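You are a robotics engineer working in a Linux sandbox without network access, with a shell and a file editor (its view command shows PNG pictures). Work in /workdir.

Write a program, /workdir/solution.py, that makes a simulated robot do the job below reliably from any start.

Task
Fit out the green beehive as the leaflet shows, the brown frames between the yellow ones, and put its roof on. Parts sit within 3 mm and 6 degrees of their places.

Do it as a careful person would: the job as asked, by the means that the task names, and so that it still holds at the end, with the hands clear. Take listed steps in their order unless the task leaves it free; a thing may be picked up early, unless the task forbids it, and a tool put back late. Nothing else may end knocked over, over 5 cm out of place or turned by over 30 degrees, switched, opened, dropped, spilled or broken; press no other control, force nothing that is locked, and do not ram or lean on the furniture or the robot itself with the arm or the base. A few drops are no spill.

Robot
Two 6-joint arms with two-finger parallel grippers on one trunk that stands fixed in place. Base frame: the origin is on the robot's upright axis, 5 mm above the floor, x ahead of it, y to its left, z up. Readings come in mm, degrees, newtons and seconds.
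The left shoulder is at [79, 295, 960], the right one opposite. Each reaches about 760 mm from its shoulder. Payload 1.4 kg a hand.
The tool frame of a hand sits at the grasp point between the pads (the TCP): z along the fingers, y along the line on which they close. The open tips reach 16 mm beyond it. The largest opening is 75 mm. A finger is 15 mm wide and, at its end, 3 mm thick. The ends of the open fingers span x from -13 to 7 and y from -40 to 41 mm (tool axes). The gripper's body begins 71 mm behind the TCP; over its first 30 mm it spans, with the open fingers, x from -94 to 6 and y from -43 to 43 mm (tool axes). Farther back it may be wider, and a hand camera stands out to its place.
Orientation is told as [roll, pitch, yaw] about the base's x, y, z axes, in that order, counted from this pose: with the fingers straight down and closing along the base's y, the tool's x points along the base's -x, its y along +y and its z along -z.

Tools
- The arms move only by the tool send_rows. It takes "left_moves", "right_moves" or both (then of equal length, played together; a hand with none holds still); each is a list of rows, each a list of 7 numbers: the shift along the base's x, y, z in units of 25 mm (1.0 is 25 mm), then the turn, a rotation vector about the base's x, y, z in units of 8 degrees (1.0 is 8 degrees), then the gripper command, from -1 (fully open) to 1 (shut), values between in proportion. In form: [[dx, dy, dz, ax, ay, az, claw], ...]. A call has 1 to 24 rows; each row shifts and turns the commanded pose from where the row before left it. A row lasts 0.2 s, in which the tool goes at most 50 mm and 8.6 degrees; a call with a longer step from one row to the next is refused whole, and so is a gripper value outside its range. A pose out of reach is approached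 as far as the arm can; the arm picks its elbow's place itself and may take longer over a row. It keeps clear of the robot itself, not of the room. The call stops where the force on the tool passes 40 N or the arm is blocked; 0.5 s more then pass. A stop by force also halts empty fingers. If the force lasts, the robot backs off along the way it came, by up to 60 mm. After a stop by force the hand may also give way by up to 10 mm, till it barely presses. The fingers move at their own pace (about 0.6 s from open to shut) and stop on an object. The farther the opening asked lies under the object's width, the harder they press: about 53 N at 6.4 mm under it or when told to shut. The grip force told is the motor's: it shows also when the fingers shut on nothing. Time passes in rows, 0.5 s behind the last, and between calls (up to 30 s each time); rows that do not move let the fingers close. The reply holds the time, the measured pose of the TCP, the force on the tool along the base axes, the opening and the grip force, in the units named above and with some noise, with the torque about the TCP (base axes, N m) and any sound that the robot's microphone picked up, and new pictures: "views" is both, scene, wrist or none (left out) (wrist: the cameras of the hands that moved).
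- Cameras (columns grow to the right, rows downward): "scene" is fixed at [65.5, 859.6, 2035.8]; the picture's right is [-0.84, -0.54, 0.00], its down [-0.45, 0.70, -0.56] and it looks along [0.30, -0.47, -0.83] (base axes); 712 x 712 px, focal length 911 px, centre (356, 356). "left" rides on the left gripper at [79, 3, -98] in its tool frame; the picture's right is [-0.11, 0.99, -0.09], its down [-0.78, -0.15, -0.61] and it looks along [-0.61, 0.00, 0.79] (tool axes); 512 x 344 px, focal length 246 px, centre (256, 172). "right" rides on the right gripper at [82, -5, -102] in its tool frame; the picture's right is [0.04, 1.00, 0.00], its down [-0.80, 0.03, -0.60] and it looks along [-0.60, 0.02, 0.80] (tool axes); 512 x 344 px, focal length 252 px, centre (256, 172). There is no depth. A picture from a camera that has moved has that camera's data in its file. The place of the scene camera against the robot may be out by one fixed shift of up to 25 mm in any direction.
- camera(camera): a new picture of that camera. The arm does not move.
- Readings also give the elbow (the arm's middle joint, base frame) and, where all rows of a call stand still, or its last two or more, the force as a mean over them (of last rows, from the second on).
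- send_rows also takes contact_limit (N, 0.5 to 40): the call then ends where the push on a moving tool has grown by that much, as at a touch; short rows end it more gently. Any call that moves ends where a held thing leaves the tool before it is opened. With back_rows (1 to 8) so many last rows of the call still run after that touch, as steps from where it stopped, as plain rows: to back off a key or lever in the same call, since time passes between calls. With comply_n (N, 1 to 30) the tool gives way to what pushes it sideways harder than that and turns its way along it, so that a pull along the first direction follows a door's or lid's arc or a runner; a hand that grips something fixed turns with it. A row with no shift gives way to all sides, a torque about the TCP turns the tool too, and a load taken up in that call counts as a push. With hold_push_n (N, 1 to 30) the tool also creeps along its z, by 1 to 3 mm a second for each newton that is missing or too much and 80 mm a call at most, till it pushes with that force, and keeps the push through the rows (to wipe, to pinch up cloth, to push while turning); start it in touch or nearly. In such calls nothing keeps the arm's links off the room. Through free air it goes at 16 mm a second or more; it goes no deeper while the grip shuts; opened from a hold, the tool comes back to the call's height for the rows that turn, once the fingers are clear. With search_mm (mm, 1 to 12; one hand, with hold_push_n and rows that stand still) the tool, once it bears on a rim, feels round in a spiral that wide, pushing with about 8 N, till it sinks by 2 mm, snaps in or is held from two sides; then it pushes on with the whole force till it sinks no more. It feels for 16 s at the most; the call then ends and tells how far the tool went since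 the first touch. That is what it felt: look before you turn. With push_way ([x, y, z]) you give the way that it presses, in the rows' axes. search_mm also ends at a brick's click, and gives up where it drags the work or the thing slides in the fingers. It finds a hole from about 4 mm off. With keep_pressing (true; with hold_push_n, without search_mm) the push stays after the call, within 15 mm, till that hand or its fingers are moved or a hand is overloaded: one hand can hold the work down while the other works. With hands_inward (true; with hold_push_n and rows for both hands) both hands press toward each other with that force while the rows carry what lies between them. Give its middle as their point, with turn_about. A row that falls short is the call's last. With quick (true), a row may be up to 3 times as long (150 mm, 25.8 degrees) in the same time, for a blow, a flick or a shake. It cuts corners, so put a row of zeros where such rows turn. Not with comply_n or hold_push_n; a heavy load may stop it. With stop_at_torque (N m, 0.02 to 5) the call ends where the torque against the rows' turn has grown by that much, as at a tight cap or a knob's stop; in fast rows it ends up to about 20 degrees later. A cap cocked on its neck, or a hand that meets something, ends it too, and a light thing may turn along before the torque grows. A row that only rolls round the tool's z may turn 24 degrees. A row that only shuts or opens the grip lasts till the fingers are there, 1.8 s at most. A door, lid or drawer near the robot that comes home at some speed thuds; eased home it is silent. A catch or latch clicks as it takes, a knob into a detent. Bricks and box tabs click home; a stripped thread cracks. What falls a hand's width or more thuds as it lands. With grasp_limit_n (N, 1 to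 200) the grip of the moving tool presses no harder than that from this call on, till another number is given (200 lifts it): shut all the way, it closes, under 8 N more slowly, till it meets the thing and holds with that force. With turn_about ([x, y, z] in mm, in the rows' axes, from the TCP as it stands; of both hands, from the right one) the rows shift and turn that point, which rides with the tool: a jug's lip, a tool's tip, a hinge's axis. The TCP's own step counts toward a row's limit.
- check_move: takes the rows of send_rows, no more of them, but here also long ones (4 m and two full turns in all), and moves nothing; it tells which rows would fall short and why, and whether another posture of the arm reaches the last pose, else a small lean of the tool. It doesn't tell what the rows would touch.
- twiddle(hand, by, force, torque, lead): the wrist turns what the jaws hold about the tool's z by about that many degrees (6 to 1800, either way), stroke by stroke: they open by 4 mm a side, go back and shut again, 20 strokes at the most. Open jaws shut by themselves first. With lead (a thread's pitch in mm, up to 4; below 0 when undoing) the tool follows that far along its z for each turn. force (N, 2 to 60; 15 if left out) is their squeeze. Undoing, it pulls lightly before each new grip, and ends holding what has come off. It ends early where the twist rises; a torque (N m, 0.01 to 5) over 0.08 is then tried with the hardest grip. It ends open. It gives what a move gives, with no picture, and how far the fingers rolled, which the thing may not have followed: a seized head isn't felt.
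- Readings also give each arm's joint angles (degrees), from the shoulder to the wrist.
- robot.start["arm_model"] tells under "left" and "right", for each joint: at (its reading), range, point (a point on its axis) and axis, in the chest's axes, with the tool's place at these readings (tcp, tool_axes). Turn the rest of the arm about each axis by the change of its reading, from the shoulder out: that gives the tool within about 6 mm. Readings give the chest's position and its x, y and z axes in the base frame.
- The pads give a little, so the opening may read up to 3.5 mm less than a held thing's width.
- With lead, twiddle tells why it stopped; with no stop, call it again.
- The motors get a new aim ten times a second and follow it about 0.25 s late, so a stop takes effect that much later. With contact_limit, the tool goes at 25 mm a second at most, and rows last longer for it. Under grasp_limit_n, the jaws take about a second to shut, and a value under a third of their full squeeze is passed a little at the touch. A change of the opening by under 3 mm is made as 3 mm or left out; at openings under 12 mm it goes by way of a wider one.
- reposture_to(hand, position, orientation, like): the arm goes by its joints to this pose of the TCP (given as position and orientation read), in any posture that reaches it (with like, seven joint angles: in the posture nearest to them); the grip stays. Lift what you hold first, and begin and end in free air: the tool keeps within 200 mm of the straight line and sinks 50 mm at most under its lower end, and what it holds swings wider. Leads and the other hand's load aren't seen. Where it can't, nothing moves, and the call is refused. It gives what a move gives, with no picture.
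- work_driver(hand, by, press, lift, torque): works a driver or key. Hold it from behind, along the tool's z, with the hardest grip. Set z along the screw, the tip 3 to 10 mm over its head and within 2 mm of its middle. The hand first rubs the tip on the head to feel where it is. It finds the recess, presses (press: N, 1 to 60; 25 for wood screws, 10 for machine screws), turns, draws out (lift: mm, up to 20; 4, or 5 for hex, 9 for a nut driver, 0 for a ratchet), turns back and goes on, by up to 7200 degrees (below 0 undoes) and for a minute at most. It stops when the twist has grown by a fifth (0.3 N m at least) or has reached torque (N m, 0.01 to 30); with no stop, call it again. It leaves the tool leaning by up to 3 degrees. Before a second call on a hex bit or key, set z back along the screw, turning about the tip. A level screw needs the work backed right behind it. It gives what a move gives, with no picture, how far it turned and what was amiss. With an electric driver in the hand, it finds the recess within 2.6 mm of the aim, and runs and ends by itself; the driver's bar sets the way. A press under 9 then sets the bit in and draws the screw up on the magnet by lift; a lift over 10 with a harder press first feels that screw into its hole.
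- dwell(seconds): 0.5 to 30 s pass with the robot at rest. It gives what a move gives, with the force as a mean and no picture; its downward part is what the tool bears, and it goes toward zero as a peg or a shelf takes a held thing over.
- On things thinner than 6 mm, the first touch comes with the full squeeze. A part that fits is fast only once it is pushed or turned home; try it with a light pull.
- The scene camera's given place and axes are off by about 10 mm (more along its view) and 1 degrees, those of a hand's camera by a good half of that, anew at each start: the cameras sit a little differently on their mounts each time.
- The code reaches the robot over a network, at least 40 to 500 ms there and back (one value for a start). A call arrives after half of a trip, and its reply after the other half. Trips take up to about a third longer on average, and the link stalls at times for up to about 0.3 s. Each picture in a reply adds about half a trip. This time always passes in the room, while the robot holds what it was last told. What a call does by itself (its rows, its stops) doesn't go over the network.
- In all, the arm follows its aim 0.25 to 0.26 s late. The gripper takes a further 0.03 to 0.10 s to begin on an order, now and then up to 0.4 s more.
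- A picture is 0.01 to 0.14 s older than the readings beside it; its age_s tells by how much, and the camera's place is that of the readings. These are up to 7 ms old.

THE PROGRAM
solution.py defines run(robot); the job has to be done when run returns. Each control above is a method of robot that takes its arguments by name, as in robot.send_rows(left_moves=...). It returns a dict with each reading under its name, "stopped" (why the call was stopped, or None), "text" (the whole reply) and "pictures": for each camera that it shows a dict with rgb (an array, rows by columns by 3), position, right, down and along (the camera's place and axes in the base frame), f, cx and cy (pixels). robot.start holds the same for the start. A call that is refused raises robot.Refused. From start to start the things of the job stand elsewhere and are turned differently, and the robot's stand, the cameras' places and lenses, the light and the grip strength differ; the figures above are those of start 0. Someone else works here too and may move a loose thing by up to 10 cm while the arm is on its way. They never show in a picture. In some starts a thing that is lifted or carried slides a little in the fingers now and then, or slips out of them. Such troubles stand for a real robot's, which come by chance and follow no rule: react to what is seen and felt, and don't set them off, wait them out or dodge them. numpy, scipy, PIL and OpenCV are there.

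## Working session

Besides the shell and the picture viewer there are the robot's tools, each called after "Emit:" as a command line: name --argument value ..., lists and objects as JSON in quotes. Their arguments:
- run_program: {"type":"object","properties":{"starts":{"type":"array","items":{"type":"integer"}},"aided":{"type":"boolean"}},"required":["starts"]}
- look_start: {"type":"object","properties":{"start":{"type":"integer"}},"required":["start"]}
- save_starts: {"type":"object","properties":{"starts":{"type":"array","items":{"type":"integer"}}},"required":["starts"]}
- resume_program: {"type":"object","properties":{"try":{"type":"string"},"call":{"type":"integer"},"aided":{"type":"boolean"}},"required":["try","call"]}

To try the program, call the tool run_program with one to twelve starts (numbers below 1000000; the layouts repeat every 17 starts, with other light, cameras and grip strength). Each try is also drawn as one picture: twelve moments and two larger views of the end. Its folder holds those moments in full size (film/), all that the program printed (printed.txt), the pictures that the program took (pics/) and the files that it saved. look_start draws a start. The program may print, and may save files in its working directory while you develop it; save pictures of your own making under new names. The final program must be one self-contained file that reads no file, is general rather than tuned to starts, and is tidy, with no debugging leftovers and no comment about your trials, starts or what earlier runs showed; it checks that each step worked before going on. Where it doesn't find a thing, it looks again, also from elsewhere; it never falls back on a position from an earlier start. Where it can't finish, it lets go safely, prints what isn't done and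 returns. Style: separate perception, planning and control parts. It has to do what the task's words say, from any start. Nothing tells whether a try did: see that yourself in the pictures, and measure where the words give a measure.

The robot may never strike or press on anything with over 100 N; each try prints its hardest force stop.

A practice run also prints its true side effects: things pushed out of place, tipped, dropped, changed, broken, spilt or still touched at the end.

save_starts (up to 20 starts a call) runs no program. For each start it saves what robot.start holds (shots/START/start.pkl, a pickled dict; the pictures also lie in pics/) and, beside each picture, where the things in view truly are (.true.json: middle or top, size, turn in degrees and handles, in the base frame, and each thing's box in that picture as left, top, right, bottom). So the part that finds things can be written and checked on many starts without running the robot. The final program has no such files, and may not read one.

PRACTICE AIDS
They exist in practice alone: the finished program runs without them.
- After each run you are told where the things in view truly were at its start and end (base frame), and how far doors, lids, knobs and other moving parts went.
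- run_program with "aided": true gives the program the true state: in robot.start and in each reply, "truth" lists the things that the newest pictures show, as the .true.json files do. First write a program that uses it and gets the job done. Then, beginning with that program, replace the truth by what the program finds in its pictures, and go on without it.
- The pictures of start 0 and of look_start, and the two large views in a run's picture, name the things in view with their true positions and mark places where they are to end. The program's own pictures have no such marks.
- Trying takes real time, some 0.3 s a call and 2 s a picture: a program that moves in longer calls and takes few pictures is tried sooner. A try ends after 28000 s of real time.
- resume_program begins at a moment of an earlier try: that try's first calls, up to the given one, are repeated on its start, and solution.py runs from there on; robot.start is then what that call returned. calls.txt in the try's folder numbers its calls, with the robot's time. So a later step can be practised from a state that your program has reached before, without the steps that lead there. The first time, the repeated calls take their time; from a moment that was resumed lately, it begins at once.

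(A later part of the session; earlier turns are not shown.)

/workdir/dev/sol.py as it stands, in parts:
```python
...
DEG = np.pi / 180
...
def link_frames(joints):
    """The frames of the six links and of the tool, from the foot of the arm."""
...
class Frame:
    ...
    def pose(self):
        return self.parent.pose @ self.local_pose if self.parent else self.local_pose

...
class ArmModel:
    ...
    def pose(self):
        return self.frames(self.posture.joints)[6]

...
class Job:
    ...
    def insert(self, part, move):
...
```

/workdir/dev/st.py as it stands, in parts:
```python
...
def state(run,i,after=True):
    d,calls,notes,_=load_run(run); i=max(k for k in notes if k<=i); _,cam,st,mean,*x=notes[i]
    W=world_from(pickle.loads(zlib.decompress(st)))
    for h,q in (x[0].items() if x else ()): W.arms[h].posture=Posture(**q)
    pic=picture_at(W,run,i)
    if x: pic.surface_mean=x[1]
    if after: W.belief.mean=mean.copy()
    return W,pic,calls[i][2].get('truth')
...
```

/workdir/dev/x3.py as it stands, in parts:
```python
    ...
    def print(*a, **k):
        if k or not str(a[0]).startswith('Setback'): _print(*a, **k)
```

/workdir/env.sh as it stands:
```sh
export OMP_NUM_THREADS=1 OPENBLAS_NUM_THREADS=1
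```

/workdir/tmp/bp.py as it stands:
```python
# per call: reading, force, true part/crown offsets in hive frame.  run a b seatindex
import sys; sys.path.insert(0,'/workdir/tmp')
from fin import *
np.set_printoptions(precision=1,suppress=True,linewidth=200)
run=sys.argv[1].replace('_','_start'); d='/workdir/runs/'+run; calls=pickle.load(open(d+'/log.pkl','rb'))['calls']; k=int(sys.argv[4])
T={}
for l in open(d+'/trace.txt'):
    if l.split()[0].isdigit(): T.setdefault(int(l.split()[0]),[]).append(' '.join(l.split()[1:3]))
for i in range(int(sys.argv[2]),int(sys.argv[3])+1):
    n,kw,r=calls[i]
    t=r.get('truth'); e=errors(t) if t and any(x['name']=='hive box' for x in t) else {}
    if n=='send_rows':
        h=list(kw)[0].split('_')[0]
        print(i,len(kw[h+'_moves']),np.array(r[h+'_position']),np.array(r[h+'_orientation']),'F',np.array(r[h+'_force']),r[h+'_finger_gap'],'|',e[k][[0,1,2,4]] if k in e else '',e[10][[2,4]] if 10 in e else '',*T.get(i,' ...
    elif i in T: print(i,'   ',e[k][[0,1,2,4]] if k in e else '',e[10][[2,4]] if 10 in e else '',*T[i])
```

```bash
cd /workdir; . ./env.sh; python tmp/bp.py 023_113 128 184 0; cat src/b_shapes.py
```

```text
130 5 [391.9 -28.4 776.6] [-4.8 -5.5 85.6] F [-0.9 -0.1 -0.2] 9.5 | [ -2.5 -41.    1.7   4. ] [-141.3    0. ]
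132     [ -2.5 -41.    1.7   4. ] [-141.3    0. ] hover 34.1
133 2 [393.9 -29.7 777.2] [-4.9 -5.7 85.1] F [ 2.1  2.1 -0.4] 9.5 | [ -0.6 -39.9   0.7   4. ] [-141.3    0. ]
134 2 [393.5 -30.7 777.2] [-5.  -5.2 85.1] F [ 0.4  0.4 -0.8] 9.5 | [  0.4 -39.8   1.7   4. ] [-141.3    0. ]
135 2 [393.8 -30.6 777.4] [-5.  -5.2 85.9] F [-1.8 -1.5 -0.6] 9.5 | [  0.3 -38.8   1.7   4. ] [-141.3    0. ] lined [-0.2
136 4 [401.7 -30.5 778.7] [-7.4 -4.9 85.8] F [-0.6 -0.8 -0.9] 9.5 | [ -0.2 -30.8   3.7   6. ] [-141.3    0. ]
137 4 [401.6 -30.3 778.7] [-7.4 -4.9 85.8] F [-2.2 -0.9 -0.2] 9.5 | [ -0.2 -30.8   3.7   6. ] [-141.3    0. ]
139     [ -0.2 -30.8   3.7   6. ] [-141.3    0. ] stroke [0.0
140 4 [403.  -31.4 775.7] [-4.9 -5.  85.1] F [-2.3 -1.1 -0.4] 9.5 | [ -0.3 -29.8   0.7   4. ] [-141.3    0. ] lowered [0.1
141 24 [413.9 -32.8 779.8] [-0.4 -4.7 83.9] F [-1.4  2.2  3.1] 9.5 | [ -0.3 -29.8   2.7   3. ] [-141.3    0. ]
144     [ -0.3 -29.8   2.7   3. ] [-141.3    0. ] shifted? crown home 0
145 24 [419.5 -33.5 780. ] [-0.3 -4.5 83.8] F [-2.7  2.8  2.4] 9.5 | [ -0.3 -29.8   2.7   3. ] [-141.3    0. ]
148     [ -0.3 -29.8   2.7   3. ] [-141.3    0. ] shifted? crown
149 24 [389.7 -30.8 778.3] [ 0.2 -4.3 84.2] F [ 3.2  2.4 -2.1] 9.5 | [  2.5 -55.7   0.7   3. ] [-141.3    0. ] SETBACK the MOVE ('landing
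150 16 [331.3 402.2 996.1] [-12.3 -14.4 -19.7] F [-0.7 -0.3 -0.2] 4.6 | [  2.5 -55.7   0.7   3. ] [-141.3    0. ]
151 16 [227.1 468.3 998.1] [ 0.  -2.  45.2] F [1.9 0.7 0.6] 4.6 | [  2.5 -55.7   0.7   3. ] [-141.3    0. ]
153 6 [390.5 -29.3 777. ] [-4.7 -4.7 85.7] F [ 2.2  2.  -0.4] 9.5 | [  1.4 -53.8   0.7   4. ] [-141.3    0. ]
154     [  1.4 -53.8   0.7   4. ] [-141.3    0. ] lookout [-11.
155 5 [227.5 468.  998. ] [-0.2 -2.  45.1] F [0.6 0.2 0.5] 4.6 | [  1.4 -53.8  -0.3   4. ] [-141.3    0. ]
156 17 [388.9 357.9 987.8] [ -9.1 -17.5 -35.5] F [-2.1 -0.1 -0.5] 4.6 | [  1.4 -53.8  -0.3   4. ] [-141.3    0. ]
157 16 [468.4 156.3 977.6] [   9.6  -34.3 -108.7] F [-0.8  0.8 -0.1] 4.6 | [  1.4 -53.8  -0.3   4. ] [-141.3    0. ]
160 5 [403.4 -31.8 777.6] [-4.9 -4.8 85.3] F [-1.9 -1.2  0.5] 9.5 | [ -0.4 -41.9   2.7   4. ] [-141.3    0. ]
162     [ -0.4 -41.9   2.7   4. ] [-141.3    0. ] hover 34.0
163 2 [404.7 -32.  777.7] [-5.2 -4.5 85.9] F [ 0.1  0.8 -0.4] 9.5 | [  0.5 -40.8   2.7   4. ] [-141.3    0. ]
164 2 [404.5 -31.8 777.6] [-5.2 -4.6 85.9] F [-0.7 -0.5 -0.6] 9.5 | [  0.5 -40.8   2.7   4. ] [-141.3    0. ]
165 2 [404.2 -32.4 777.2] [-5.1 -4.5 85.7] F [1.  0.3 0.1] 9.5 | [  0.5 -40.8   2.7   4. ] [-141.3    0. ]
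166 2 [403.3 -32.  777.4] [-5.2 -4.4 86. ] F [-0.3  0.4 -0.2] 9.5 | [  0.5 -40.8   2.7   4. ] [-141.3    0. ]
167 2 [401.8 -32.6 773.5] [-4.7 -4.  86.2] F [-0.7 -0.4  0.1] 9.5 | [  2.6 -42.7  -1.3   4. ] [-141.3    0. ]
168 2 [403.  -33.3 774.4] [-4.9 -4.  86.3] F [ 1.3  1.4 -1.5] 9.5 | [  2.6 -42.7  -1.3   4. ] [-141.3    0. ]
169 2 [403.9 -33.  776.2] [-5.  -4.2 86.4] F [ 1.5  2.9 -0.7] 9.5 | [  1.6 -41.8  -0.3   4. ] [-141.3    0. ]
170 2 [403.9 -33.  776.1] [-5.  -4.2 86.5] F [ 1.   1.1 -1.6] 9.5 | [  1.6 -41.8  -0.3   4. ] [-141.3    0. ]
171 2 [403.5 -32.9 776. ] [-5.  -4.1 86.5] F [ 0.3  0.4 -0.3] 9.5 | [  1.6 -41.8  -0.3   4. ] [-141.3    0. ] lined [0.8
172 4 [412.8 -31.7 776.5] [-7.8 -4.2 86.3] F [ 0.7  1.  -0.4] 9.5 | [ -0.1 -31.8   1.7   7. ] [-141.3    0. ]
173 4 [412.8 -31.9 776.5] [-7.8 -4.1 86.4] F [ 1.   1.5 -0.6] 9.5 | [ -0.1 -31.8   1.7   7. ] [-141.3    0. ]
175     [ -0.1 -31.8   1.7   7. ] [-141.3    0. ] stroke [-0.1
176 4 [414.5 -32.9 775.4] [-5.  -5.1 85.3] F [-2.  -0.8  1.8] 9.5 | [ -0.2 -30.8   0.7   4. ] [-141.3    0. ] lowered [0.5
177 24 [424.2 -34.5 780. ] [-0.6 -4.6 84.5] F [-2.9  0.5  0.3] 9.5 | [  0.7 -29.8   2.7   3. ] [-141.3    0. ]
179     [  0.7 -29.8   2.7   3. ] [-141.3    0. ] home 0
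180 24 [431.7 -34.3 779.9] [-0.7 -4.3 83.8] F [-1.8  2.9  2.8] 9.5 | [ -0.3 -29.8   2.7   3. ] [-141.3    0. ]
182     [ -0.3 -29.8   2.7   3. ] [-141.3    0. ] home 0
183 24 [401.2 -30.4 777.2] [ 0.2 -4.4 84.1] F [ 0.6  2.  -0.4] 9.5 | [  0.6 -56.9  -0.3   3. ] [-141.3    0. ] SETBACK the MOVE ('landing
184 17 [362.3 391.1 990.3] [ -9.2 -13.1 -21.7] F [ 0.7 -0.4  0. ] 4.6 | [  0.6 -56.9  -0.3   3. ] [-141.3    0. ]


# ======================================================================================================
# Models: the kit
# ======================================================================================================

# Looks of each material as (log brightness, log red/green, log green/blue): the mean on faces that are
# turned up, the mean on the others, and the spread.
MATERIALS = {
    'table': ((-0.50, 0.14, 0.32), (-0.50, 0.14, 0.32), (0.40, 0.06, 0.08)),
    'black': ((-2.00, 0.03, 0.12), (-2.00, 0.03, 0.12), (0.30, 0.10, 0.12)),
    'robot': ((-1.40, 0.02, 0.03), (-1.40, 0.02, 0.03), (0.45, 0.09, 0.12)),
    'green': ((-0.85, -0.22, 0.46), (-1.05, -0.23, 0.51), (0.50, 0.09, 0.12)),
    'liner': ((-0.70, 0.18, 0.40), (-0.70, 0.18, 0.40), (0.45, 0.09, 0.13)),
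    'metal': ((-0.75, -0.02, 0.13), (-0.86, 0.10, 0.30), (0.38, 0.09, 0.12)),
    'lid': ((-0.65, 0.11, 0.17), (-0.78, 0.12, 0.28), (0.30, 0.07, 0.11)),
    'blue': ((-0.75, -0.38, -0.35), (-1.24, -0.34, -0.34), (0.55, 0.20, 0.18)),
    'cork': ((-0.85, 0.38, 0.49), (-1.35, 0.41, 0.52), (0.30, 0.07, 0.11)),
    'handle': ((-0.65, 0.31, 0.45), (-1.15, 0.40, 0.50), (0.28, 0.08, 0.11)),
    'board': ((-0.80, 0.28, 0.22), (-1.55, 0.36, 0.29), (0.30, 0.09, 0.10)),
    'pale': ((-0.15, 0.07, 0.19), (-0.80, 0.20, 0.37), (0.33, 0.07, 0.10)),
    'wood': ((-1.21, 0.33, 0.43), (-1.42, 0.40, 0.47), (0.42, 0.08, 0.13)),
    'dark wood': ((-1.30, 0.36, 0.42), (-1.60, 0.36, 0.38), (0.40, 0.09, 0.16)),
    'white': ((-0.08, 0.01, 0.03), (-0.65, 0.08, 0.15), (0.28, 0.06, 0.10)),
    'yellow': ((-0.45, 0.11, 0.97), (-1.00, 0.23, 1.04), (0.38, 0.10, 0.26)),
    'brown': ((-0.90, 0.47, 0.33), (-1.50, 0.54, 0.37), (0.35, 0.11, 0.12)),
    'any bar': ((-0.66, 0.29, 0.62), (-1.30, 0.39, 0.70), (0.40, 0.22, 0.36)),
    'comb': ((-0.70, 0.24, 0.48), (-1.20, 0.27, 0.44), (0.58, 0.12, 0.16)),
    'grating': ((-0.50, 0.06, 0.12), (-1.10, 0.15, 0.25), (0.50, 0.10, 0.17)),
    'vent': ((-0.45, 0.04, 0.08), (-1.00, 0.15, 0.26), (0.38, 0.07, 0.11)),
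    'orange': ((-0.65, 0.44, 0.82), (-1.20, 0.70, 0.86), (0.28, 0.12, 0.25)),
    'red': ((-0.99, 1.02, 0.13), (-1.55, 1.13, 0.26), (0.32, 0.26, 0.14)),
}
MATERIAL_INDEX = {name: index for index, name in enumerate(MATERIALS)}
BOX, POST, HOLE = range(3)


def box(xs, ys, zs, material):
    low, high = np.sort([xs, ys, zs]).T
    return BOX, low, high, MATERIAL_INDEX[material]


def slab(width, depth, zs, material):
    return box((-width / 2, width / 2), (-depth / 2, depth / 2), zs, material)


def post(diameter, zs, material, at=(0, 0), kind=POST):
    """An upright cylinder; as a HOLE it is bored through the first solid of its shape."""
    half = np.array(BOTH_WAYS) * diameter / 2
    return (kind,) + box(at[0] + half, at[1] + half, zs, material)[1:]


class Shape:
    """A union of boxes and upright cylinders, with sample points along their edges."""

    SPACING = 2.0

    def __init__(self, solids):
        self.kind, self.low, self.high, self.material = (np.array(column) for column in zip(*solids))
        self.bounds = np.array([self.low.min(0), self.high.max(0)])
        self.middle = self.bounds.mean(0)
        self.core = np.average((self.low + self.high) / 2, 0, np.prod(self.high - self.low, 1))
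        self.radius = length(self.bounds[1] - self.middle)
        lines = [line for solid in zip(self.kind, self.low, self.high) for line in self._lines(*solid)]
        self.edge_points, self.edge_ways = (np.vstack(column) for column in zip(*lines))
        hull = np.vstack([points[np.unique(np.r_[0:len(points):8, -1])] for points, _ in lines])
        self.skin = hull[np.unique(np.round(hull / 4), axis=0, return_index=True)[1]]

    def _straight(self, first, last):
        count = max(1, int(length(last - first) / self.SPACING))
        shares = (np.arange(count)[:, None] + 0.9) / (count + 0.8)
        return first + shares * (last - first), np.tile(unit(last - first), (count, 1))

    def _lines(self, kind, low, high):
        if kind == BOX:
            corners = grid(*zip(low, high))
            return [self._straight(a, b) for a, b in itertools.combinations(corners, 2) if (a != b).sum() == 1]
        radius = (high[0] - low[0]) / 2
        angles = np.linspace(0, 2 * np.pi, int(2 * np.pi * radius / self.SPACING), endpoint=False)
        spokes = np.c_[np.cos(angles), np.sin(angles), 0 * angles]
        return [(np.r_[low[:2] + radius, z] + radius * spokes, np.cross(Z, spokes)) for z in (low[2], high[2])]

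    def rests(self):
        """The turns in which the shape can lie on a table, the steadiest first."""
        planes = ConvexHull(self.skin - self.core).equations
        normals, heights = planes[:, :3], -planes[:, 3]
        steady = ((normals * heights[:, None]) @ normals.T < heights + 0.05).all(1)
        round_one, downs = (self.kind == POST).all(), []
        for down in normals[steady][np.argsort(heights[steady])]:
            if all((abs(down[2] - other[2]) if round_one else length(down - other)) > 0.25 for other in downs):
                downs.append(down)
        return [turned(1, np.arccos(np.clip(-z, -1, 1))) @ turned(2, -np.arctan2(y, x)) for x, y, z in downs[:6]]

    def edges(self, eye):
        """Points and directions of the edges, with the outlines of the cylinders as seen from `eye`."""
        lines = [(self.edge_points, self.edge_ways)]
        for low, high in zip(self.low[self.kind == POST], self.high[self.kind == POST]):
            radius = (high[0] - low[0]) / 2
            away = eye[:2] - low[:2] - radius
            for side in BOTH_WAYS:
                angle = np.arctan2(away[1], away[0]) + side * np.arccos(radius / max(length(away), radius))
                foot = low[:2] + radius * (1 + np.array([np.cos(angle), np.sin(angle)]))
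                lines.append(self._straight(np.r_[foot, low[2]], np.r_[foot, high[2]]))
        return [np.vstack(column) for column in zip(*lines)]

    def cast(self, eye, rays):
        """For each ray: how far it goes, and the material and the outward normal where it ends."""
        rays = np.where(np.abs(rays) < 1e-9, 1e-9, rays)
        first, second = ((bound - eye).T[:, None] / rays.T[..., None]
                         for bound in (self.low + 0.02, self.high - 0.02))
        near, far = np.minimum(first, second), np.maximum(first, second)
        for i in np.flatnonzero(self.kind != BOX):
            away = eye[:2] - (self.low[i, :2] + self.high[i, :2]) / 2
            radius = (self.high[i, 0] - self.low[i, 0]) / 2 + (0.05 if self.kind[i] == HOLE else -0.05)
            a, b = (rays[:, :2] ** 2).sum(1), rays[:, :2] @ away
            square = b * b - a * (away @ away - radius ** 2)
            root = np.where(square > 0, np.sqrt(np.abs(square)), -1e3)
            near[:2, :, i], far[:2, :, i] = (-b - root) / a, (-b + root) / a
        entry = near.max(0)
        for i in np.flatnonzero(self.kind == HOLE):
            inside = (entry[:, 0] >= near[0, :, i]) & (entry[:, 0] <= far[0, :, i])
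            entry[inside, 0] = near[0, inside, 0] = far[0, inside, i]
            entry[:, i] = np.inf
        entry[(entry > far.min(0)) | (entry < 0)] = np.inf
        each, solid = np.arange(len(rays)), entry.argmin(1)
        normals = -np.sign(rays) * np.eye(3)[near[:, each, solid].argmax(0)]
        return entry[each, solid], self.material[solid], normals

    def distance(self, points):
        """The signed distance of points from the shape, its holes taken as filled."""
        solid = self.kind != HOLE
        half = (self.high - self.low)[solid] / 2
        offsets = np.abs(points[:, None] - self.low[solid] - half)
        posts = self.kind[solid] == POST
        offsets[:, posts, 0], offsets[:, posts, 1] = length(offsets[:, posts, :2]), 0
        return outside(offsets - half).min(1)


def outside(excess):
    """The signed distance from a box, given by how much a point exceeds its half sizes."""
    return length(np.maximum(excess, 0)) + np.minimum(excess.max(-1), 0)


# The hive's frame has its origin under the middle of the box, the feeder's end at +x, the front at -y.
FRONT, RIM, LEDGE = -70.0, 142.5, 119.0
ENTRANCE_X, VENT_X = -50.2, 55.4
FEED_HOLE, CELL_HOLE = (79.4, 30.1), (-56.2, 0)


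def hive_solids():
    solids = [slab(245.2, 140, (0, 14.1), 'green')]
    spacers = [(-105, -100), (-79.8, -66.1), (-45.8, -32.1), (-11.7, 2.2), (22.2, 33.1), (47.5, 69.2),
               (89.5, 105.5)]
    for side in BOTH_WAYS:
        def pair(a, b, middle=0.0):
            return middle + side * a, middle + side * b
        solids += [box((-122.6, 122.6), pair(63.3, 70), (0, RIM), 'green'),
                   box(pair(116.1, 122.6), (-70, 70), (0, RIM), 'green'),
                   box((-116.1, 116.1), pair(54.1, 63.3), (14.1, LEDGE), 'liner'),
                   box(pair(106.8, 116.1), (-63.3, 63.3), (14.1, 134.9), 'liner'),
                   box(pair(29.3, 42.2, ENTRANCE_X), (FRONT, FRONT - 32.3), (1.4, 7.2), 'metal'),
                   box(pair(35.8, 42.2, ENTRANCE_X), (FRONT, FRONT - 32.3), (7.2, 14.2), 'metal'),
                   box(pair(29.3, 42.2, ENTRANCE_X), (FRONT, FRONT - 28.1), (14.2, 17.1), 'metal')]
        solids += [box(xs, pair(54.1, 63.3), (LEDGE, 125.7), 'metal') for xs in spacers]
        for x in (ENTRANCE_X, VENT_X):
            solids += [box(pair(20.95, 25.1, x), (FRONT, FRONT - 5.55), (21.2, 59.2), 'metal'),
                       box(pair(16.1, 25.1, x), (FRONT - 5.55, FRONT - 8.2), (21.2, 55.4), 'metal')]
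    for x in (ENTRANCE_X, VENT_X):
        solids += [box((x - 25.1, x + 25.1), (FRONT, FRONT - 8.2), (18.4, 21.2), 'metal'),
                   box((x - 13, x + 13), (FRONT, FRONT - 0.2), (23.2, 41.5), 'black')]
    return solids


def rack_solids():
    solids = [slab(194, 128, (0, 4.6), 'wood')]
    for ys in ((-64, -55.4), (55.4, 64)):
        solids.append(box((-97, 97), ys, (92, 112), 'wood'))
        for side in BOTH_WAYS:
            solids.append(box((88 * side, 97 * side), ys, (4.6, 92), 'wood'))
            solids += [box((a * side, b * side), ys, (112, 116.7), 'wood') for a, b in ((8, 27.5), (48.5, 65.5),
                                                                                       (87, 97))]
    return solids


def feeder_solids():
    solids = [slab(46.4, 100.2, (0, 4.3), 'blue')]
    for side in BOTH_WAYS:
        solids += [box((21.3 * side, 23.2 * side), (-50.1, 50.1), (0, 83.7), 'blue'),
                   box((-23.2, 23.2), (48.3 * side, 50.1 * side), (0, 83.7), 'blue'),
                   box((-8.8, 8.8), (50.1 * side, 61.9 * side), (70, 83.7), 'blue')]
    return solids


def frame_solids(material):
    return [slab(17.8, 123.9, (91.9, 105.7), material), slab(17.7, 97.7, (0, 91.9), 'comb')]


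def slide_solids(material):
    return [slab(39.9, 4, (0, 59.9), material), box((-6.7, 6.7), (-21.7, -2), (44.4, 59.5), material)]


SHAPES = {name: Shape(solids) for name, solids in {
    'hive': hive_solids(),
    'rack': rack_solids(),
    'holder': [slab(120, 50, (0, 5.1), 'dark wood'), box((-60, 60), (-3.8, 2.2), (5.1, 28), 'dark wood'),
               box((-60, 60), (7.5, 13.6), (5.1, 28), 'dark wood')],
    'landing board': [slab(70, 52, (0, 5.2), 'white'), box((-14.6, 14.6), (-26, -16.4), (5.2, 21.2), 'white')],
    'entrance slide': slide_solids('yellow'),
    'vent slide': slide_solids('vent'),
    'feeder': feeder_solids(),
    'float': [slab(38.3, 91.5, (0, 6.7), 'cork'), post(11.8, (6.7, 75), 'handle')],
    'excluder': [slab(12, 124, (103.3, 116.8), 'white'), slab(3.4, 105.1, (0, 103.3), 'grating')],
    'any frame': frame_solids('any bar'),
    'brood frame': frame_solids('brown'),
    'honey frame': frame_solids('yellow'),
    'crown board': [slab(229.5, 124.3, (0, 7.5), 'board'), slab(43.5, 15.3, (7.5, 25.2), 'pale'),
                    post(31.9, (0, 7.5), 'board', FEED_HOLE, HOLE), post(22.9, (0, 7.5), 'board', CELL_HOLE, HOLE)],
    'feed bung': [post(39.6, (8.4, 23.8), 'red'), post(29.8, (0, 8.4), 'red')],
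    'cell plug': [post(30.7, (8.4, 23.6), 'orange'), post(21, (0, 8.4), 'orange')],
    'roof': [slab(98.7, 16, (39.5, 60.7), 'handle'), slab(261.6, 156.6, (33.5, 39.5), 'lid'),
             slab(262, 156.8, (0, 33.5), 'green')],
}.items()}
```

```bash
cd /workdir; . ./env.sh; python dev/st.py 1.5 023_113:118 023_113:121 023_113:131 023_113:132
```

```text
(no output)
```

View /workdir/tmp/a.png

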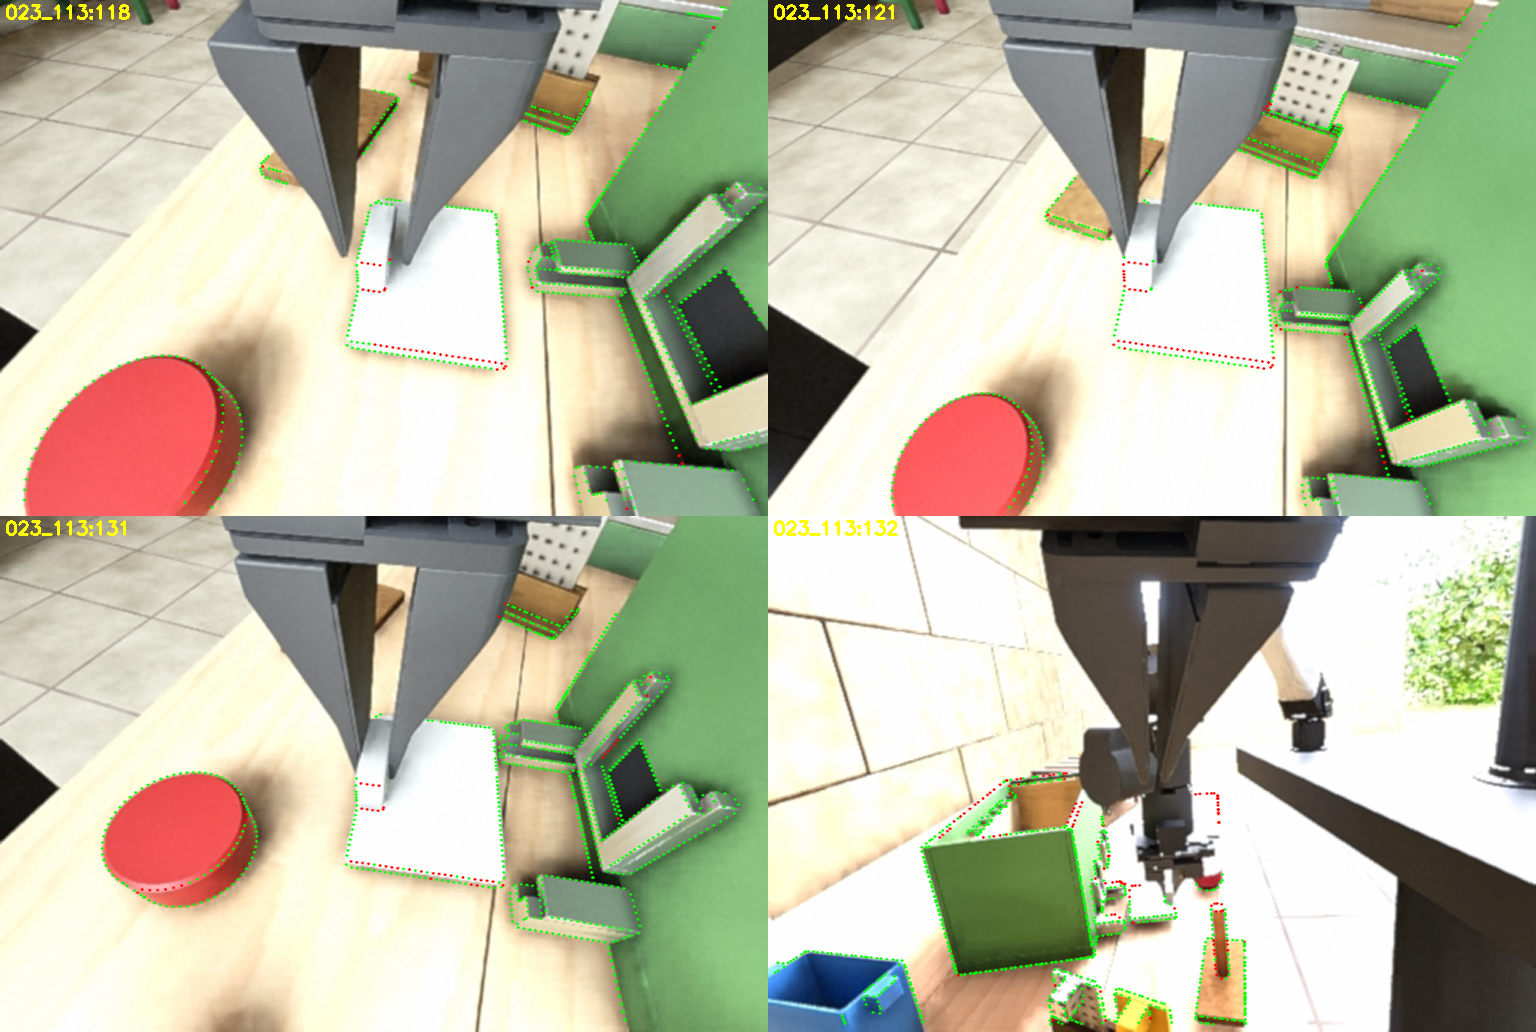

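```bash
cd /workdir; . ./env.sh; python tmp/bp.py 023_113 107 131 0; cat tmp/fin.py; python - <<'E'
import sys; sys.path.insert(0,'/workdir/dev')
from st import *
np.set_printoptions(precision=1,suppress=True,linewidth=200)
for i in (112,115,118,121,124,128,129,131,132,139,144):
    W,pic,T=state('023_start113',i)
    t=W['landing board']; h=W['hive']
    tt=[x for x in (T or []) if 'sill' in x['name'] or 'landing' in x['name']]
    a=W.arms['right']
    print(i,'board z',t.pose[:3,2]/DEG,'hive z',h.pose[:3,2]/DEG,'tool z',a.pose[:3,2]/DEG,'read z',link_frames(a.posture.joints)[6][:3,2]/DEG, t.scale if hasattr(t,'scale') else '',h.scale, tt and {k:v for k,v in tt[0].items() if k not in('box',)})
E
```

```text
107     [-36.1 -47.4  -8.3   0. ] [-141.3    0. ] hauled [-4.9 MOVE ('landing
108 5 [ 489.1 -106.4  919.7] [ -2.6 -30.8  86.7] F [-0.5 -0.4 -1.1] 21.7 | [-36.1 -47.4  -8.3   0. ] [-141.3    0. ]
110 10 [439.6  -0.5 906.3] [  0.  -23.   84.2] F [ 0.  -0.2  0. ] 21.7 | [-36.1 -47.4  -8.3   0. ] [-141.3    0. ]
113 6 [388.5   3.8 815.7] [-1.4 -7.5 81.6] F [ 0.3 -0.2  0.8] 21.7 | [-36.1 -47.4  -8.3   0. ] [-141.3    0. ]
115 6 [387.2   7.3 792.1] [-1.3 -7.5 81.8] F [0.  0.5 0.7] 21.7 | [-36.1 -47.4  -8.3   0. ] [-141.3    0. ]
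117 6 [386.6   9.2 768.9] [-1.4 -7.5 82. ] F [0.3 0.  0.3] 21.7 | [-36.1 -47.4  -8.3   0. ] [-141.3    0. ]
118     [-36.1 -47.4  -8.3   0. ] [-141.3    0. ] before grasp
119 5 [386.8   8.9 769.5] [-1.4 -7.5 81.9] F [ 0.3 -0.3 -0.2] 9.5 | [-36.1 -48.4  -8.3   0. ] [-141.3    0. ]
120 8 [386.2   7.7 805.2] [-1.2 -7.2 81.9] F [ 0.4 -0.3 -1.4] 9.5 | [-35.  -49.3  26.7   0. ] [-141.3    0. ]
121     [-35.  -49.3  26.7   0. ] [-141.3    0. ] lifted [1.1
123 8 [378.8 -29.  774.1] [-4.1 -7.  85.6] F [ 1.3  0.6 -0.6] 9.5 | [  1.4 -53.8  -2.3   2. ] [-141.3    0. ]
124     [  1.4 -53.8  -2.3   2. ] [-141.3    0. ] lookout [
125 5 [226.  467.7 999.9] [ 0.1 -2.1 45.3] F [-0.5  0.9  0.1] 4.6 | [  1.4 -53.8  -2.3   2. ] [-141.3    0. ]
126 16 [347.  383.1 996.4] [-12.4 -18.3 -29.7] F [-1.3 -1.2 -1. ] 4.6 | [  1.4 -53.8  -2.3   2. ] [-141.3    0. ]
127 15 [426.8 247.  998.3] [  6.3 -39.7 -96.6] F [-1.4 -0.3 -0.4] 4.6 | [  1.4 -53.8  -2.3   2. ] [-141.3    0. ]
130 5 [391.9 -28.4 776.6] [-4.8 -5.5 85.6] F [-0.9 -0.1 -0.2] 9.5 | [ -2.5 -41.    1.7   4. ] [-141.3    0. ]
# true seat errors of parts over time (aided runs): prints when the set of badly seated parts changes at MOVE marks
import sys; sys.path.insert(0,'/workdir/dev')
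from st import *
NAMES={'hive box':'hive','queen excluder':'excluder','syrup feeder':'feeder','cork float':'float','hive roof':'roof'}
def errors(truth):
    h=next(t for t in truth if t['name']=='hive box'); s=h['size'][0]/245.8; out={}
    H=placed(np.array(h['centre'],float))@turned(2,h['yaw']*DEG)@placed(-SHAPES['hive'].middle*s)
    for k,seat in enumerate(SEATS):
        p=np.array(seat.place,float)
        if seat.host!='hive': p=p+next(x for x in SEATS if x.part==seat.host).place
        goal=(p+SHAPES[seat.part].middle)*s
        c=[t for t in truth if NAMES.get(t['name'],t['name'])==seat.part]
        if c:
            e=[np.r_[carry(inverse(H),np.array([t['centre']],float))[0]-goal,((t['yaw']-h['yaw']+90)%180-90)*(HANDLING[seat.part].headings<3),t.get('tilt',0)] for t in c]
            out[k]=min(e,key=lambda e:length(e[:3]))
    return out
if __name__=='__main__':
  for d in sorted(glob.glob('/workdir/runs/'+sys.argv[1].replace('_','_start'))):
    run=d.split('/')[-1]; d,calls,notes,ev=load_run(run); known={}; last={}; line=[]
    marks=[int(l.split()[0]) for l in open(d+'/trace.txt') if ' MOVE ' in l]+[len(calls)-1]
    for i,c in enumerate(calls):
        tr=c[2].get('truth') if isinstance(c[2],dict) else None
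        if tr and any(t['name']=='hive box' for t in tr): known.update({k:e for k,e in errors(tr).items() if length(e[:3])<20 or 'frame' not in SEATS[k].part})
        if i in marks:
            bad={k:e.round().astype(int).tolist() for k,e in known.items() if (length(e[:3])<20 or i==len(calls)-1) and (length(e[:3])>2.9 or abs(e[3])>4 or e[4]>4)}
            if set(bad)!=set(last) or i==len(calls)-1: line.append(f"{i}:{ {SEATS[k].part[:5]+str(k):e for k,e in bad.items()} }")
            last=bad
    print(run,*line,'worst',max((round(length(e[:3]),1),SEATS[k].part) for k,e in known.items())); load_run.cache_clear()
112 board z [ 0.  -0.  57.3] hive z [-0.   0.  57.3] tool z [  0.   19.7 -53.8] read z [  2.3  22.3 -52.7] 1.053824589827944 1.053824589827944 {'name': 'landing board', 'centre': [415.0, -5.0, 752.0], 'size': [74.0, 55.0, 23.0], 'yaw': -98.0, 'tilt': 0, 'foot_top_z': [741.0, 764.0]}
115 board z [ 0.  -0.  57.3] hive z [-0.   0.  57.3] tool z [  0.5   4.2 -57.1] read z [  2.5   7.2 -56.8] 1.054354558947821 1.054354558947821 {'name': 'landing board', 'centre': [415.0, -5.0, 752.0], 'size': [74.0, 55.0, 23.0], 'yaw': -98.0, 'tilt': 0, 'foot_top_z': [741.0, 764.0]}
118 board z [ 0.  -0.  57.3] hive z [-0.  -0.  57.3] tool z [  0.4   4.1 -57.1] read z [  2.4   7.2 -56.8] 1.054507424156316 1.054507424156316 {'name': 'landing board', 'centre': [415.0, -5.0, 752.0], 'size': [74.0, 55.0, 23.0], 'yaw': -98.0, 'tilt': 0, 'foot_top_z': [741.0, 764.0]}
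121 board z [ 0.6  0.2 57.3] hive z [-0.  -0.  57.3] tool z [  0.2   3.9 -57.2] read z [  2.2   7.  -56.8] 1.0546232270997105 1.0546232270997105 {'name': 'landing board', 'centre': [413.0, -6.0, 787.0], 'size': [74.0, 55.0, 23.0], 'yaw': -97.0, 'tilt': 0, 'foot_top_z': [776.0, 799.0]}
124 board z [-1.6 -1.2 57.3] hive z [-0.  -0.  57.3] tool z [  2.3   3.7 -57.1] read z [  4.6   6.6 -56.7] 1.0547276430517272 1.0547276430517272 {'name': 'landing board', 'centre': [406.0, -42.0, 758.0], 'size': [74.0, 55.0, 23.0], 'yaw': -94.0, 'tilt': 2, 'foot_top_z': [745.0, 771.0]}
128 board z [-1.4 -1.4 57.3] hive z [-0.  -0.  57.3] tool z [  2.3   3.7 -57.1] read z [  4.6   6.6 -56.7] 1.0544487841968653 1.0544487841968653 {'name': 'landing board', 'centre': [406.0, -42.0, 758.0], 'size': [74.0, 55.0, 23.0], 'yaw': -94.0, 'tilt': 2, 'foot_top_z': [745.0, 771.0]}
129 board z [-1.4 -1.4 57.3] hive z [-0.  -0.  57.3] tool z [  2.3   3.7 -57.1] read z [  4.6   6.6 -56.7] 1.0544487841968653 1.0544487841968653 {'name': 'landing board', 'centre': [406.0, -42.0, 758.0], 'size': [74.0, 55.0, 23.0], 'yaw': -94.0, 'tilt': 2, 'foot_top_z': [745.0, 771.0]}
131 board z [-2.1 -0.2 57.3] hive z [-0.  -0.  57.3] tool z [  3.    2.4 -57.2] read z [  5.2   5.1 -56.8] 1.0541752182250135 1.0541752182250135 {'name': 'landing board', 'centre': [419.0, -39.0, 762.0], 'size': [74.0, 55.0, 23.0], 'yaw': -94.0, 'tilt': 4, 'foot_top_z': [747.0, 776.0]}
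132 board z [-2.1 -0.2 57.3] hive z [-0.  -0.  57.3] tool z [  3.    2.4 -57.2] read z [  5.2   5.1 -56.8] 1.0541752182250135 1.0541752182250135 {'name': 'landing board', 'centre': [419.0, -39.0, 762.0], 'size': [74.0, 55.0, 23.0], 'yaw': -94.0, 'tilt': 4, 'foot_top_z': [747.0, 776.0]}
139 board z [-4.4  0.7 57.1] hive z [-0.  -0.  57.3] tool z [  5.3   1.5 -57. ] read z [  7.7   4.3 -56.6] 1.0541042737639206 1.0541042737639206 {'name': 'landing board', 'centre': [429.0, -42.0, 764.0], 'size': [74.0, 55.0, 23.0], 'yaw': -94.0, 'tilt': 6, 'foot_top_z': [748.0, 780.0]}
144 board z [ 2.9  0.1 57.2] hive z [-0.  -0.  57.3] tool z [ -1.9   2.  -57.2] read z [  0.9   4.6 -57.1] 1.0539793712484529 1.0539793712484529 {'name': 'landing board', 'centre': [437.0, -42.0, 763.0], 'size': [74.0, 55.0, 23.0], 'yaw': -95.0, 'tilt': 3, 'foot_top_z': [749.0, 777.0]}
```

```bash
cd /workdir; cat src/c_belief.py
```

```text
# ======================================================================================================
# Perception: what is believed about the arms, the cameras and the things
# ======================================================================================================

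USUAL_TABLE_HEIGHT = 740.0


class Belief:
    """The mean and covariance of all unknowns. Each owner of some of them holds a slot."""

    def __init__(self):
        self.mean, self.cov = np.zeros(0), np.zeros((0, 0))

    def add(self, spread, mean=0.0):
        first = len(self.mean)
        self.mean = np.r_[self.mean, np.broadcast_to(mean, len(spread))]
        self.cov = block_diag(self.cov, np.diag(np.square(spread)))
        return slice(first, len(self.mean))

    def fade(self, slot, kept, fresh):
        """Keeps the share `kept` of a slot's value and adds the covariance `fresh`."""
        self.mean[slot] *= kept
        self.cov[slot] *= kept
        self.cov[:, slot] *= kept
        self.cov[slot, slot] += fresh

    def observe(self, slopes, misses, noise):
        """Takes in measurements, told by how much they miss what was expected."""
        doubt = slopes @ self.cov @ slopes.T + noise
        gain = np.linalg.solve(doubt, slopes @ self.cov).T
        self.mean, self.cov = self.mean + gain @ misses, self.cov - gain @ doubt @ gain.T

    def columns(self, slot, block):
        out = np.zeros((len(block), len(self.mean)))
        out[:, slot] = block
        return out


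class Frame:
    """An uncertain pose, fixed to its parent or, with none, to the table."""

    def __init__(self, belief):
        self.belief, self.slot = belief, belief.add(np.zeros(6))
        self.parent, self.anchor = None, None

    @property
    def known(self):
        return self.anchor is not None and (self.parent is None or self.parent.known)

    @property
    def local_pose(self):
        return self.anchor @ moved(self.belief.mean[self.slot])

    @property
    def pose(self):
        return self.parent.pose @ self.local_pose if self.parent else self.local_pose

    def jacobian(self):
        """How the frame moves in the world, as a twist, with each unknown."""
        own = self.belief.columns(self.slot, adjoint(self.pose))
        return own + self.parent.jacobian() if self.parent else own

    def put(self, pose, spread, parent=None, about=None):
        self.parent, self.anchor = parent, inverse(parent.pose) @ pose if parent else pose
        self.belief.fade(self.slot, 0, 0)
        self.loosen(spread, about)

    def loosen(self, spread, about=None):
        """Adds doubt, in mm and degrees, along the axes of `about`; else along the world's axes."""
        about = placed(self.pose[:3, 3]) if about is None else about
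        root = adjoint(inverse(self.pose) @ about) * np.multiply(spread, [1, 1, 1, DEG, DEG, DEG])
        self.belief.fade(self.slot, 1, root @ root.T)


class Thing(Frame):
    def __init__(self, belief, name, scale_slot):
        super().__init__(belief)
        self.name, self.scale_slot = name, scale_slot
        self.misses = 0

    @property
    def shape(self):
        return SHAPES[self.name]

    @property
    def scale(self):
        return self.belief.mean[self.scale_slot][0]

    @property
    def skin(self):
        return self.shape.skin * self.scale

    @property
    def corners(self):
        return grid(*self.shape.bounds.T) * self.scale

    @property
    def middle_pose(self):
        return self.pose @ placed(self.shape.middle * self.scale)

    @property
    def middle(self):
        return self.middle_pose[:3, 3]

    @property
    def stack(self):
        """The thing with all that it rests on."""
        return [self] + (self.parent.stack if isinstance(self.parent, Thing) else [])

    def stir(self, amount):
        """Adds the doubt, of about so many mm, that comes of being held or touched."""
        if isinstance(self.parent, ArmModel):
            self.loosen(amount * np.array([1, 0.3, 1, 0.5, 1.5, 0.5]), self.parent.pose @ placed(PAD_MIDDLE))
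        else:
            tips, turns = 0.5 * (self.parent is not None), 45 / self.shape.radius
            self.loosen(amount * np.array([1, 1, tips, tips * turns, tips * turns, turns]), placed(self.middle))


def overlap(first, first_pose, second, second_pose):
    """How deep two things at these poses reach into each other; below 0, how far they are apart."""
    pairs = (first, first_pose), (second, second_pose)
    return -min(solid.shape.distance(carry(inverse(place) @ pose, thing.skin) / solid.scale).min()
                for (thing, pose), (solid, place) in (pairs, pairs[::-1]))


@dataclass
class Posture:
    joints: np.ndarray
    gap: float
    play: float = 0.0  # where in its free play the first joint lies, from -1 to 1
    strain: np.ndarray = 0.0  # the torques that the joints bear beside the arm's weight


class ArmModel:
    """Where an arm truly is, given its readings. As a frame it stands for the tool."""

    WOBBLE = np.r_[[1.3] * 3, [0.2 * DEG] * 3]
    PLAY = 0.15 * DEG
    GIVE = np.array([0, 0.045, 0.025, 0.45, 0.6, 0]) * DEG  # for a N m
    known = True

    def __init__(self, belief, hand, base):
        self.belief, self.hand = belief, hand
        self.foot = Frame(belief)
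        self.foot.put(base.pose @ placed(SHOULDERS[hand]) @ turned(1, -0.7 * DEG), (15, 10, 6, 0.2, 0.5, 0.1), base)
        self.zeros = belief.add(np.array([0.6, 0.6, 0.5, 3, 2.2, 2.5]) * DEG)
        self.give = belief.add(np.array([0, 0.03, 0.03, 0.25, 0.3, 0]) * DEG, self.GIVE)
        self.play = belief.add([0.08 * DEG], self.PLAY)
        self.tool_error = belief.add([1.5] * 3 + [0.4 * DEG] * 3, (0.6, 0, -1, 0, 0, 0))
        self.wobble = belief.add(self.WOBBLE)
        self.posture = None
        self.camera_mount = None

    def trust_reading(self):
        """The errors of the foot and the joints mostly cancel at the fingertips, in an easy posture."""
        read = self.foot.parent.pose @ placed(SHOULDERS[self.hand]) @ link_frames(self.posture.joints)[6]
        slopes = (adjoint(placed(-read[:3, 3])) @ (self.jacobian() - self.foot.parent.jacobian()))[:3]
        self.belief.observe(slopes, (read - self.pose)[:3, 3], np.diag([3, 5, 3]) ** 2)

    def take_posture(self, posture):
        """The error that the model leaves is alike in postures that are near each other."""
        if self.posture is not None:
            way = length(posture.joints - self.posture.joints)
            kept = np.exp(-way ** 2 - 0.06 * min(1, way / (0.5 * DEG)))
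            self.belief.fade(self.wobble, kept, np.diag((1 - kept ** 2) * self.WOBBLE ** 2))
        self.posture = posture

    def _bend(self, joints):
        mean, torques = self.belief.mean, gravity_torques(link_frames(joints))
        bend = mean[self.zeros] + mean[self.give] * (torques + self.posture.strain)
        bend[..., 0] += mean[self.play][0] * self.posture.play
        bend[..., 3:5] += 0.1 * DEG * np.tanh(torques[..., 3:5] / 0.03)
        return bend

    def _tool_offset(self):
        return moved(self.belief.mean[self.tool_error] + self.belief.mean[self.wobble])

    def frames(self, joints):
        frames = self.foot.pose @ link_frames(joints + self._bend(joints))
        frames[..., 6, :, :] = frames[..., 6, :, :] @ self._tool_offset()
        return frames

    def joints_for(self, tool):
        """The readings at which the tool truly has these poses."""
        true = solve_joints(inverse(self.foot.pose) @ tool @ inverse(self._tool_offset()))
        return true - self._bend(true - self._bend(true))

    @property
    def pose(self):
        return self.frames(self.posture.joints)[6]

    def jacobian(self):
        frames = self.frames(self.posture.joints)
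        twists, out = joint_twists(frames).T, self.foot.jacobian()
        out[:, self.zeros] = twists
        out[:, self.give] = twists * (gravity_torques(frames) + self.posture.strain)
        out[:, self.play] = twists[:, :1] * self.posture.play
        out[:, self.tool_error] = out[:, self.wobble] = adjoint(frames[6])
        return out

    def velocities(self, spots):
        """For each joint: how points of the world that ride on the tool move as it turns."""
        twists = joint_twists(self.frames(self.posture.joints))[:, None]
        return twists[..., :3] + np.cross(twists[..., 3:], spots)

    def balls(self, joints, gap):
        """Middles and radii of balls that fill the arm; those of the links come first."""
        frames = self.frames(joints)
        groups = {**LINK_BALLS, 6: gripper_balls(gap, self.camera_mount[:3, 3])}
        middles = [carry(frames[..., link, :, :], balls[:, :3]) for link, balls in groups.items()]
        return np.concatenate(middles, -2), np.concatenate([balls[:, 3] for balls in groups.values()])


class World:
    """The robot and the things on the table."""

    def __init__(self):
        self.belief = belief = Belief()
        self.base = Frame(belief)
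        self.base.put(placed(-USUAL_TABLE_HEIGHT * Z), (0, 0, 12, 0, 0, 0))
        self.arms = {hand: ArmModel(belief, hand, self.base) for hand in SIDES}
        self.scene_camera = Frame(belief)
        kit_scale, holder_scale = belief.add([0.05], 1), belief.add([0.05], 1)
        names = [name for name in SHAPES if 'frame' not in name] + ['any frame'] * 4
        self.things = [Thing(belief, name, holder_scale if name == 'holder' else kit_scale) for name in names]
        self.table = np.array([[400.0, 0], [500, -200], [500, 200]])  # corners of what is known to be table

    def __getitem__(self, name):
        return self.named(name)[0]

    def named(self, name):
        return [thing for thing in self.things if thing.name == name]

    def known(self):
        return [thing for thing in self.things if thing.known]

    def family(self, parent):
        """A thing with all that rests in or on it."""
        return [parent] + [thing for child in self.known() if child.parent is parent
                           for thing in self.family(child)]

    def overlaps(self, thing, pose):
        """How deep the thing, at that pose, would reach into each of its neighbours."""
        middle = carry(pose, thing.corners).mean(0)
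        return {other: overlap(thing, pose, other, other.pose) for other in self.known() if thing not in other.stack
                and length(other.middle - middle) < 1.1 * (other.shape.radius + thing.shape.radius)}

    def bearer(self, thing, pose, least_depth):
        """The biggest neighbour into which the thing, at that pose, would reach so deep; or None."""
        return max((other for other, depth in self.overlaps(thing, pose).items() if depth > least_depth),
                   key=lambda other: other.shape.radius, default=None)

    def could_rest(self, thing, pose):
        """Whether the thing, at that pose, would neither be sunk into the table nor hang in the air."""
        lowest = carry(pose, thing.skin)[:, 2].min()
        return abs(lowest) < 4.5 or lowest > 0 and self.bearer(thing, pose, -3.5) is not None

    def is_covered(self, thing):
        column = thing.middle + np.outer(np.arange(0, 200, 4), Z)
        return any(other.shape.distance(carry(inverse(other.pose), column) / other.scale).min() < 0
                   for other in self.known() if other is not thing)

    def let_fall(self, thing):
        """Puts a thing where it would come to rest if it fell straight down."""
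        for drop in np.arange(0, max(carry(thing.pose, thing.skin)[:, 2].min(), 1), 2):
            bearer = self.bearer(thing, placed(-(drop + 3) * Z) @ thing.pose, 2.5)
            if bearer:
                break
        thing.put(placed(-drop * Z) @ thing.pose, np.zeros(6), bearer)
        thing.loosen((4, 4, 3, 3, 3, 5), placed(thing.middle))

    def note_table(self):
        """Wherever things stand, there is table."""
        corners = [carry(thing.pose, thing.corners)[:, :2] for thing in self.known() if thing.parent is None]
        self.table = cv2.convexHull(np.vstack(corners + [self.table]).astype(np.float32))[:, 0]

    def overhang(self, points):
        """How far points lie beyond what is known to be table."""
        sides = unit(np.roll(self.table, -1, 0) - self.table) @ [[0, -1], [1, 0]]
        return (points[..., :2] @ sides.T - (self.table * sides).sum(1)).max(-1)

    def held_by(self, arm):
        return next((thing for thing in self.known() if thing.parent is arm), None)

    def other(self, arm):
        return next(other for other in self.arms.values() if other is not arm)

    def save(self):
        return self.belief.mean.copy(), self.belief.cov.copy(), [(t.parent, t.anchor) for t in self.things]

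    def restore(self, saved):
        self.belief.mean, self.belief.cov = saved[0].copy(), saved[1].copy()
        for thing, (parent, anchor) in zip(self.things, saved[2]):
            thing.parent, thing.anchor = parent, anchor

    @contextmanager
    def supposing(self, thing, pose):
        """Thinks of a thing as standing elsewhere for a while."""
        now = self.save()
        thing.put(pose, np.zeros(6))
        try:
            yield
        finally:
            self.restore(now)

    @contextmanager
    def at(self, postures):
        """Thinks of the arms as in these postures for a while."""
        now = {hand: arm.posture for hand, arm in self.arms.items()}
        for hand, arm in self.arms.items():
            arm.take_posture(postures[hand])
        try:
            yield
        finally:
            for hand, arm in self.arms.items():
                arm.take_posture(now[hand])


def read_tool(reply, hand):
    """The tool pose as the motors tell it, from the foot of the arm."""
    rotation = Rotation.from_euler('xyz', reply[hand + '_orientation'], degrees=True).as_matrix()
    return placed(reply[hand + '_position'] - SHOULDERS[hand], rotation @ np.diag([-1, 1, -1]))


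def read_joints(reply, hand):
    """The joint angles, made finer than their rounded readings with the help of the tool's."""
    side, angles = SIDES[hand], reply[hand + '_joint angles']
    joints = DEG * np.array([-side * angles[0], angles[1], angles[3], angles[4],
                             side * (angles[5] - 90), side * angles[6]])
    frames = link_frames(joints)
    weights = np.array([10, 10, 10, 1e3, 1e3, 1e3])
    slopes = joint_twists(inverse(frames[6]) @ frames) * weights
    miss = twist_of(inverse(frames[6]) @ read_tool(reply, hand)) * weights
    return joints + np.linalg.solve(slopes @ slopes.T + 2e6 * np.eye(6), slopes @ miss)


def read_camera(shot):
    """The pose that a picture's data give its camera in the base frame."""
    axes = np.transpose([shot['right'], shot['down'], shot['along']])
    return placed(shot['position'], Rotation.from_matrix(axes).as_matrix())
```

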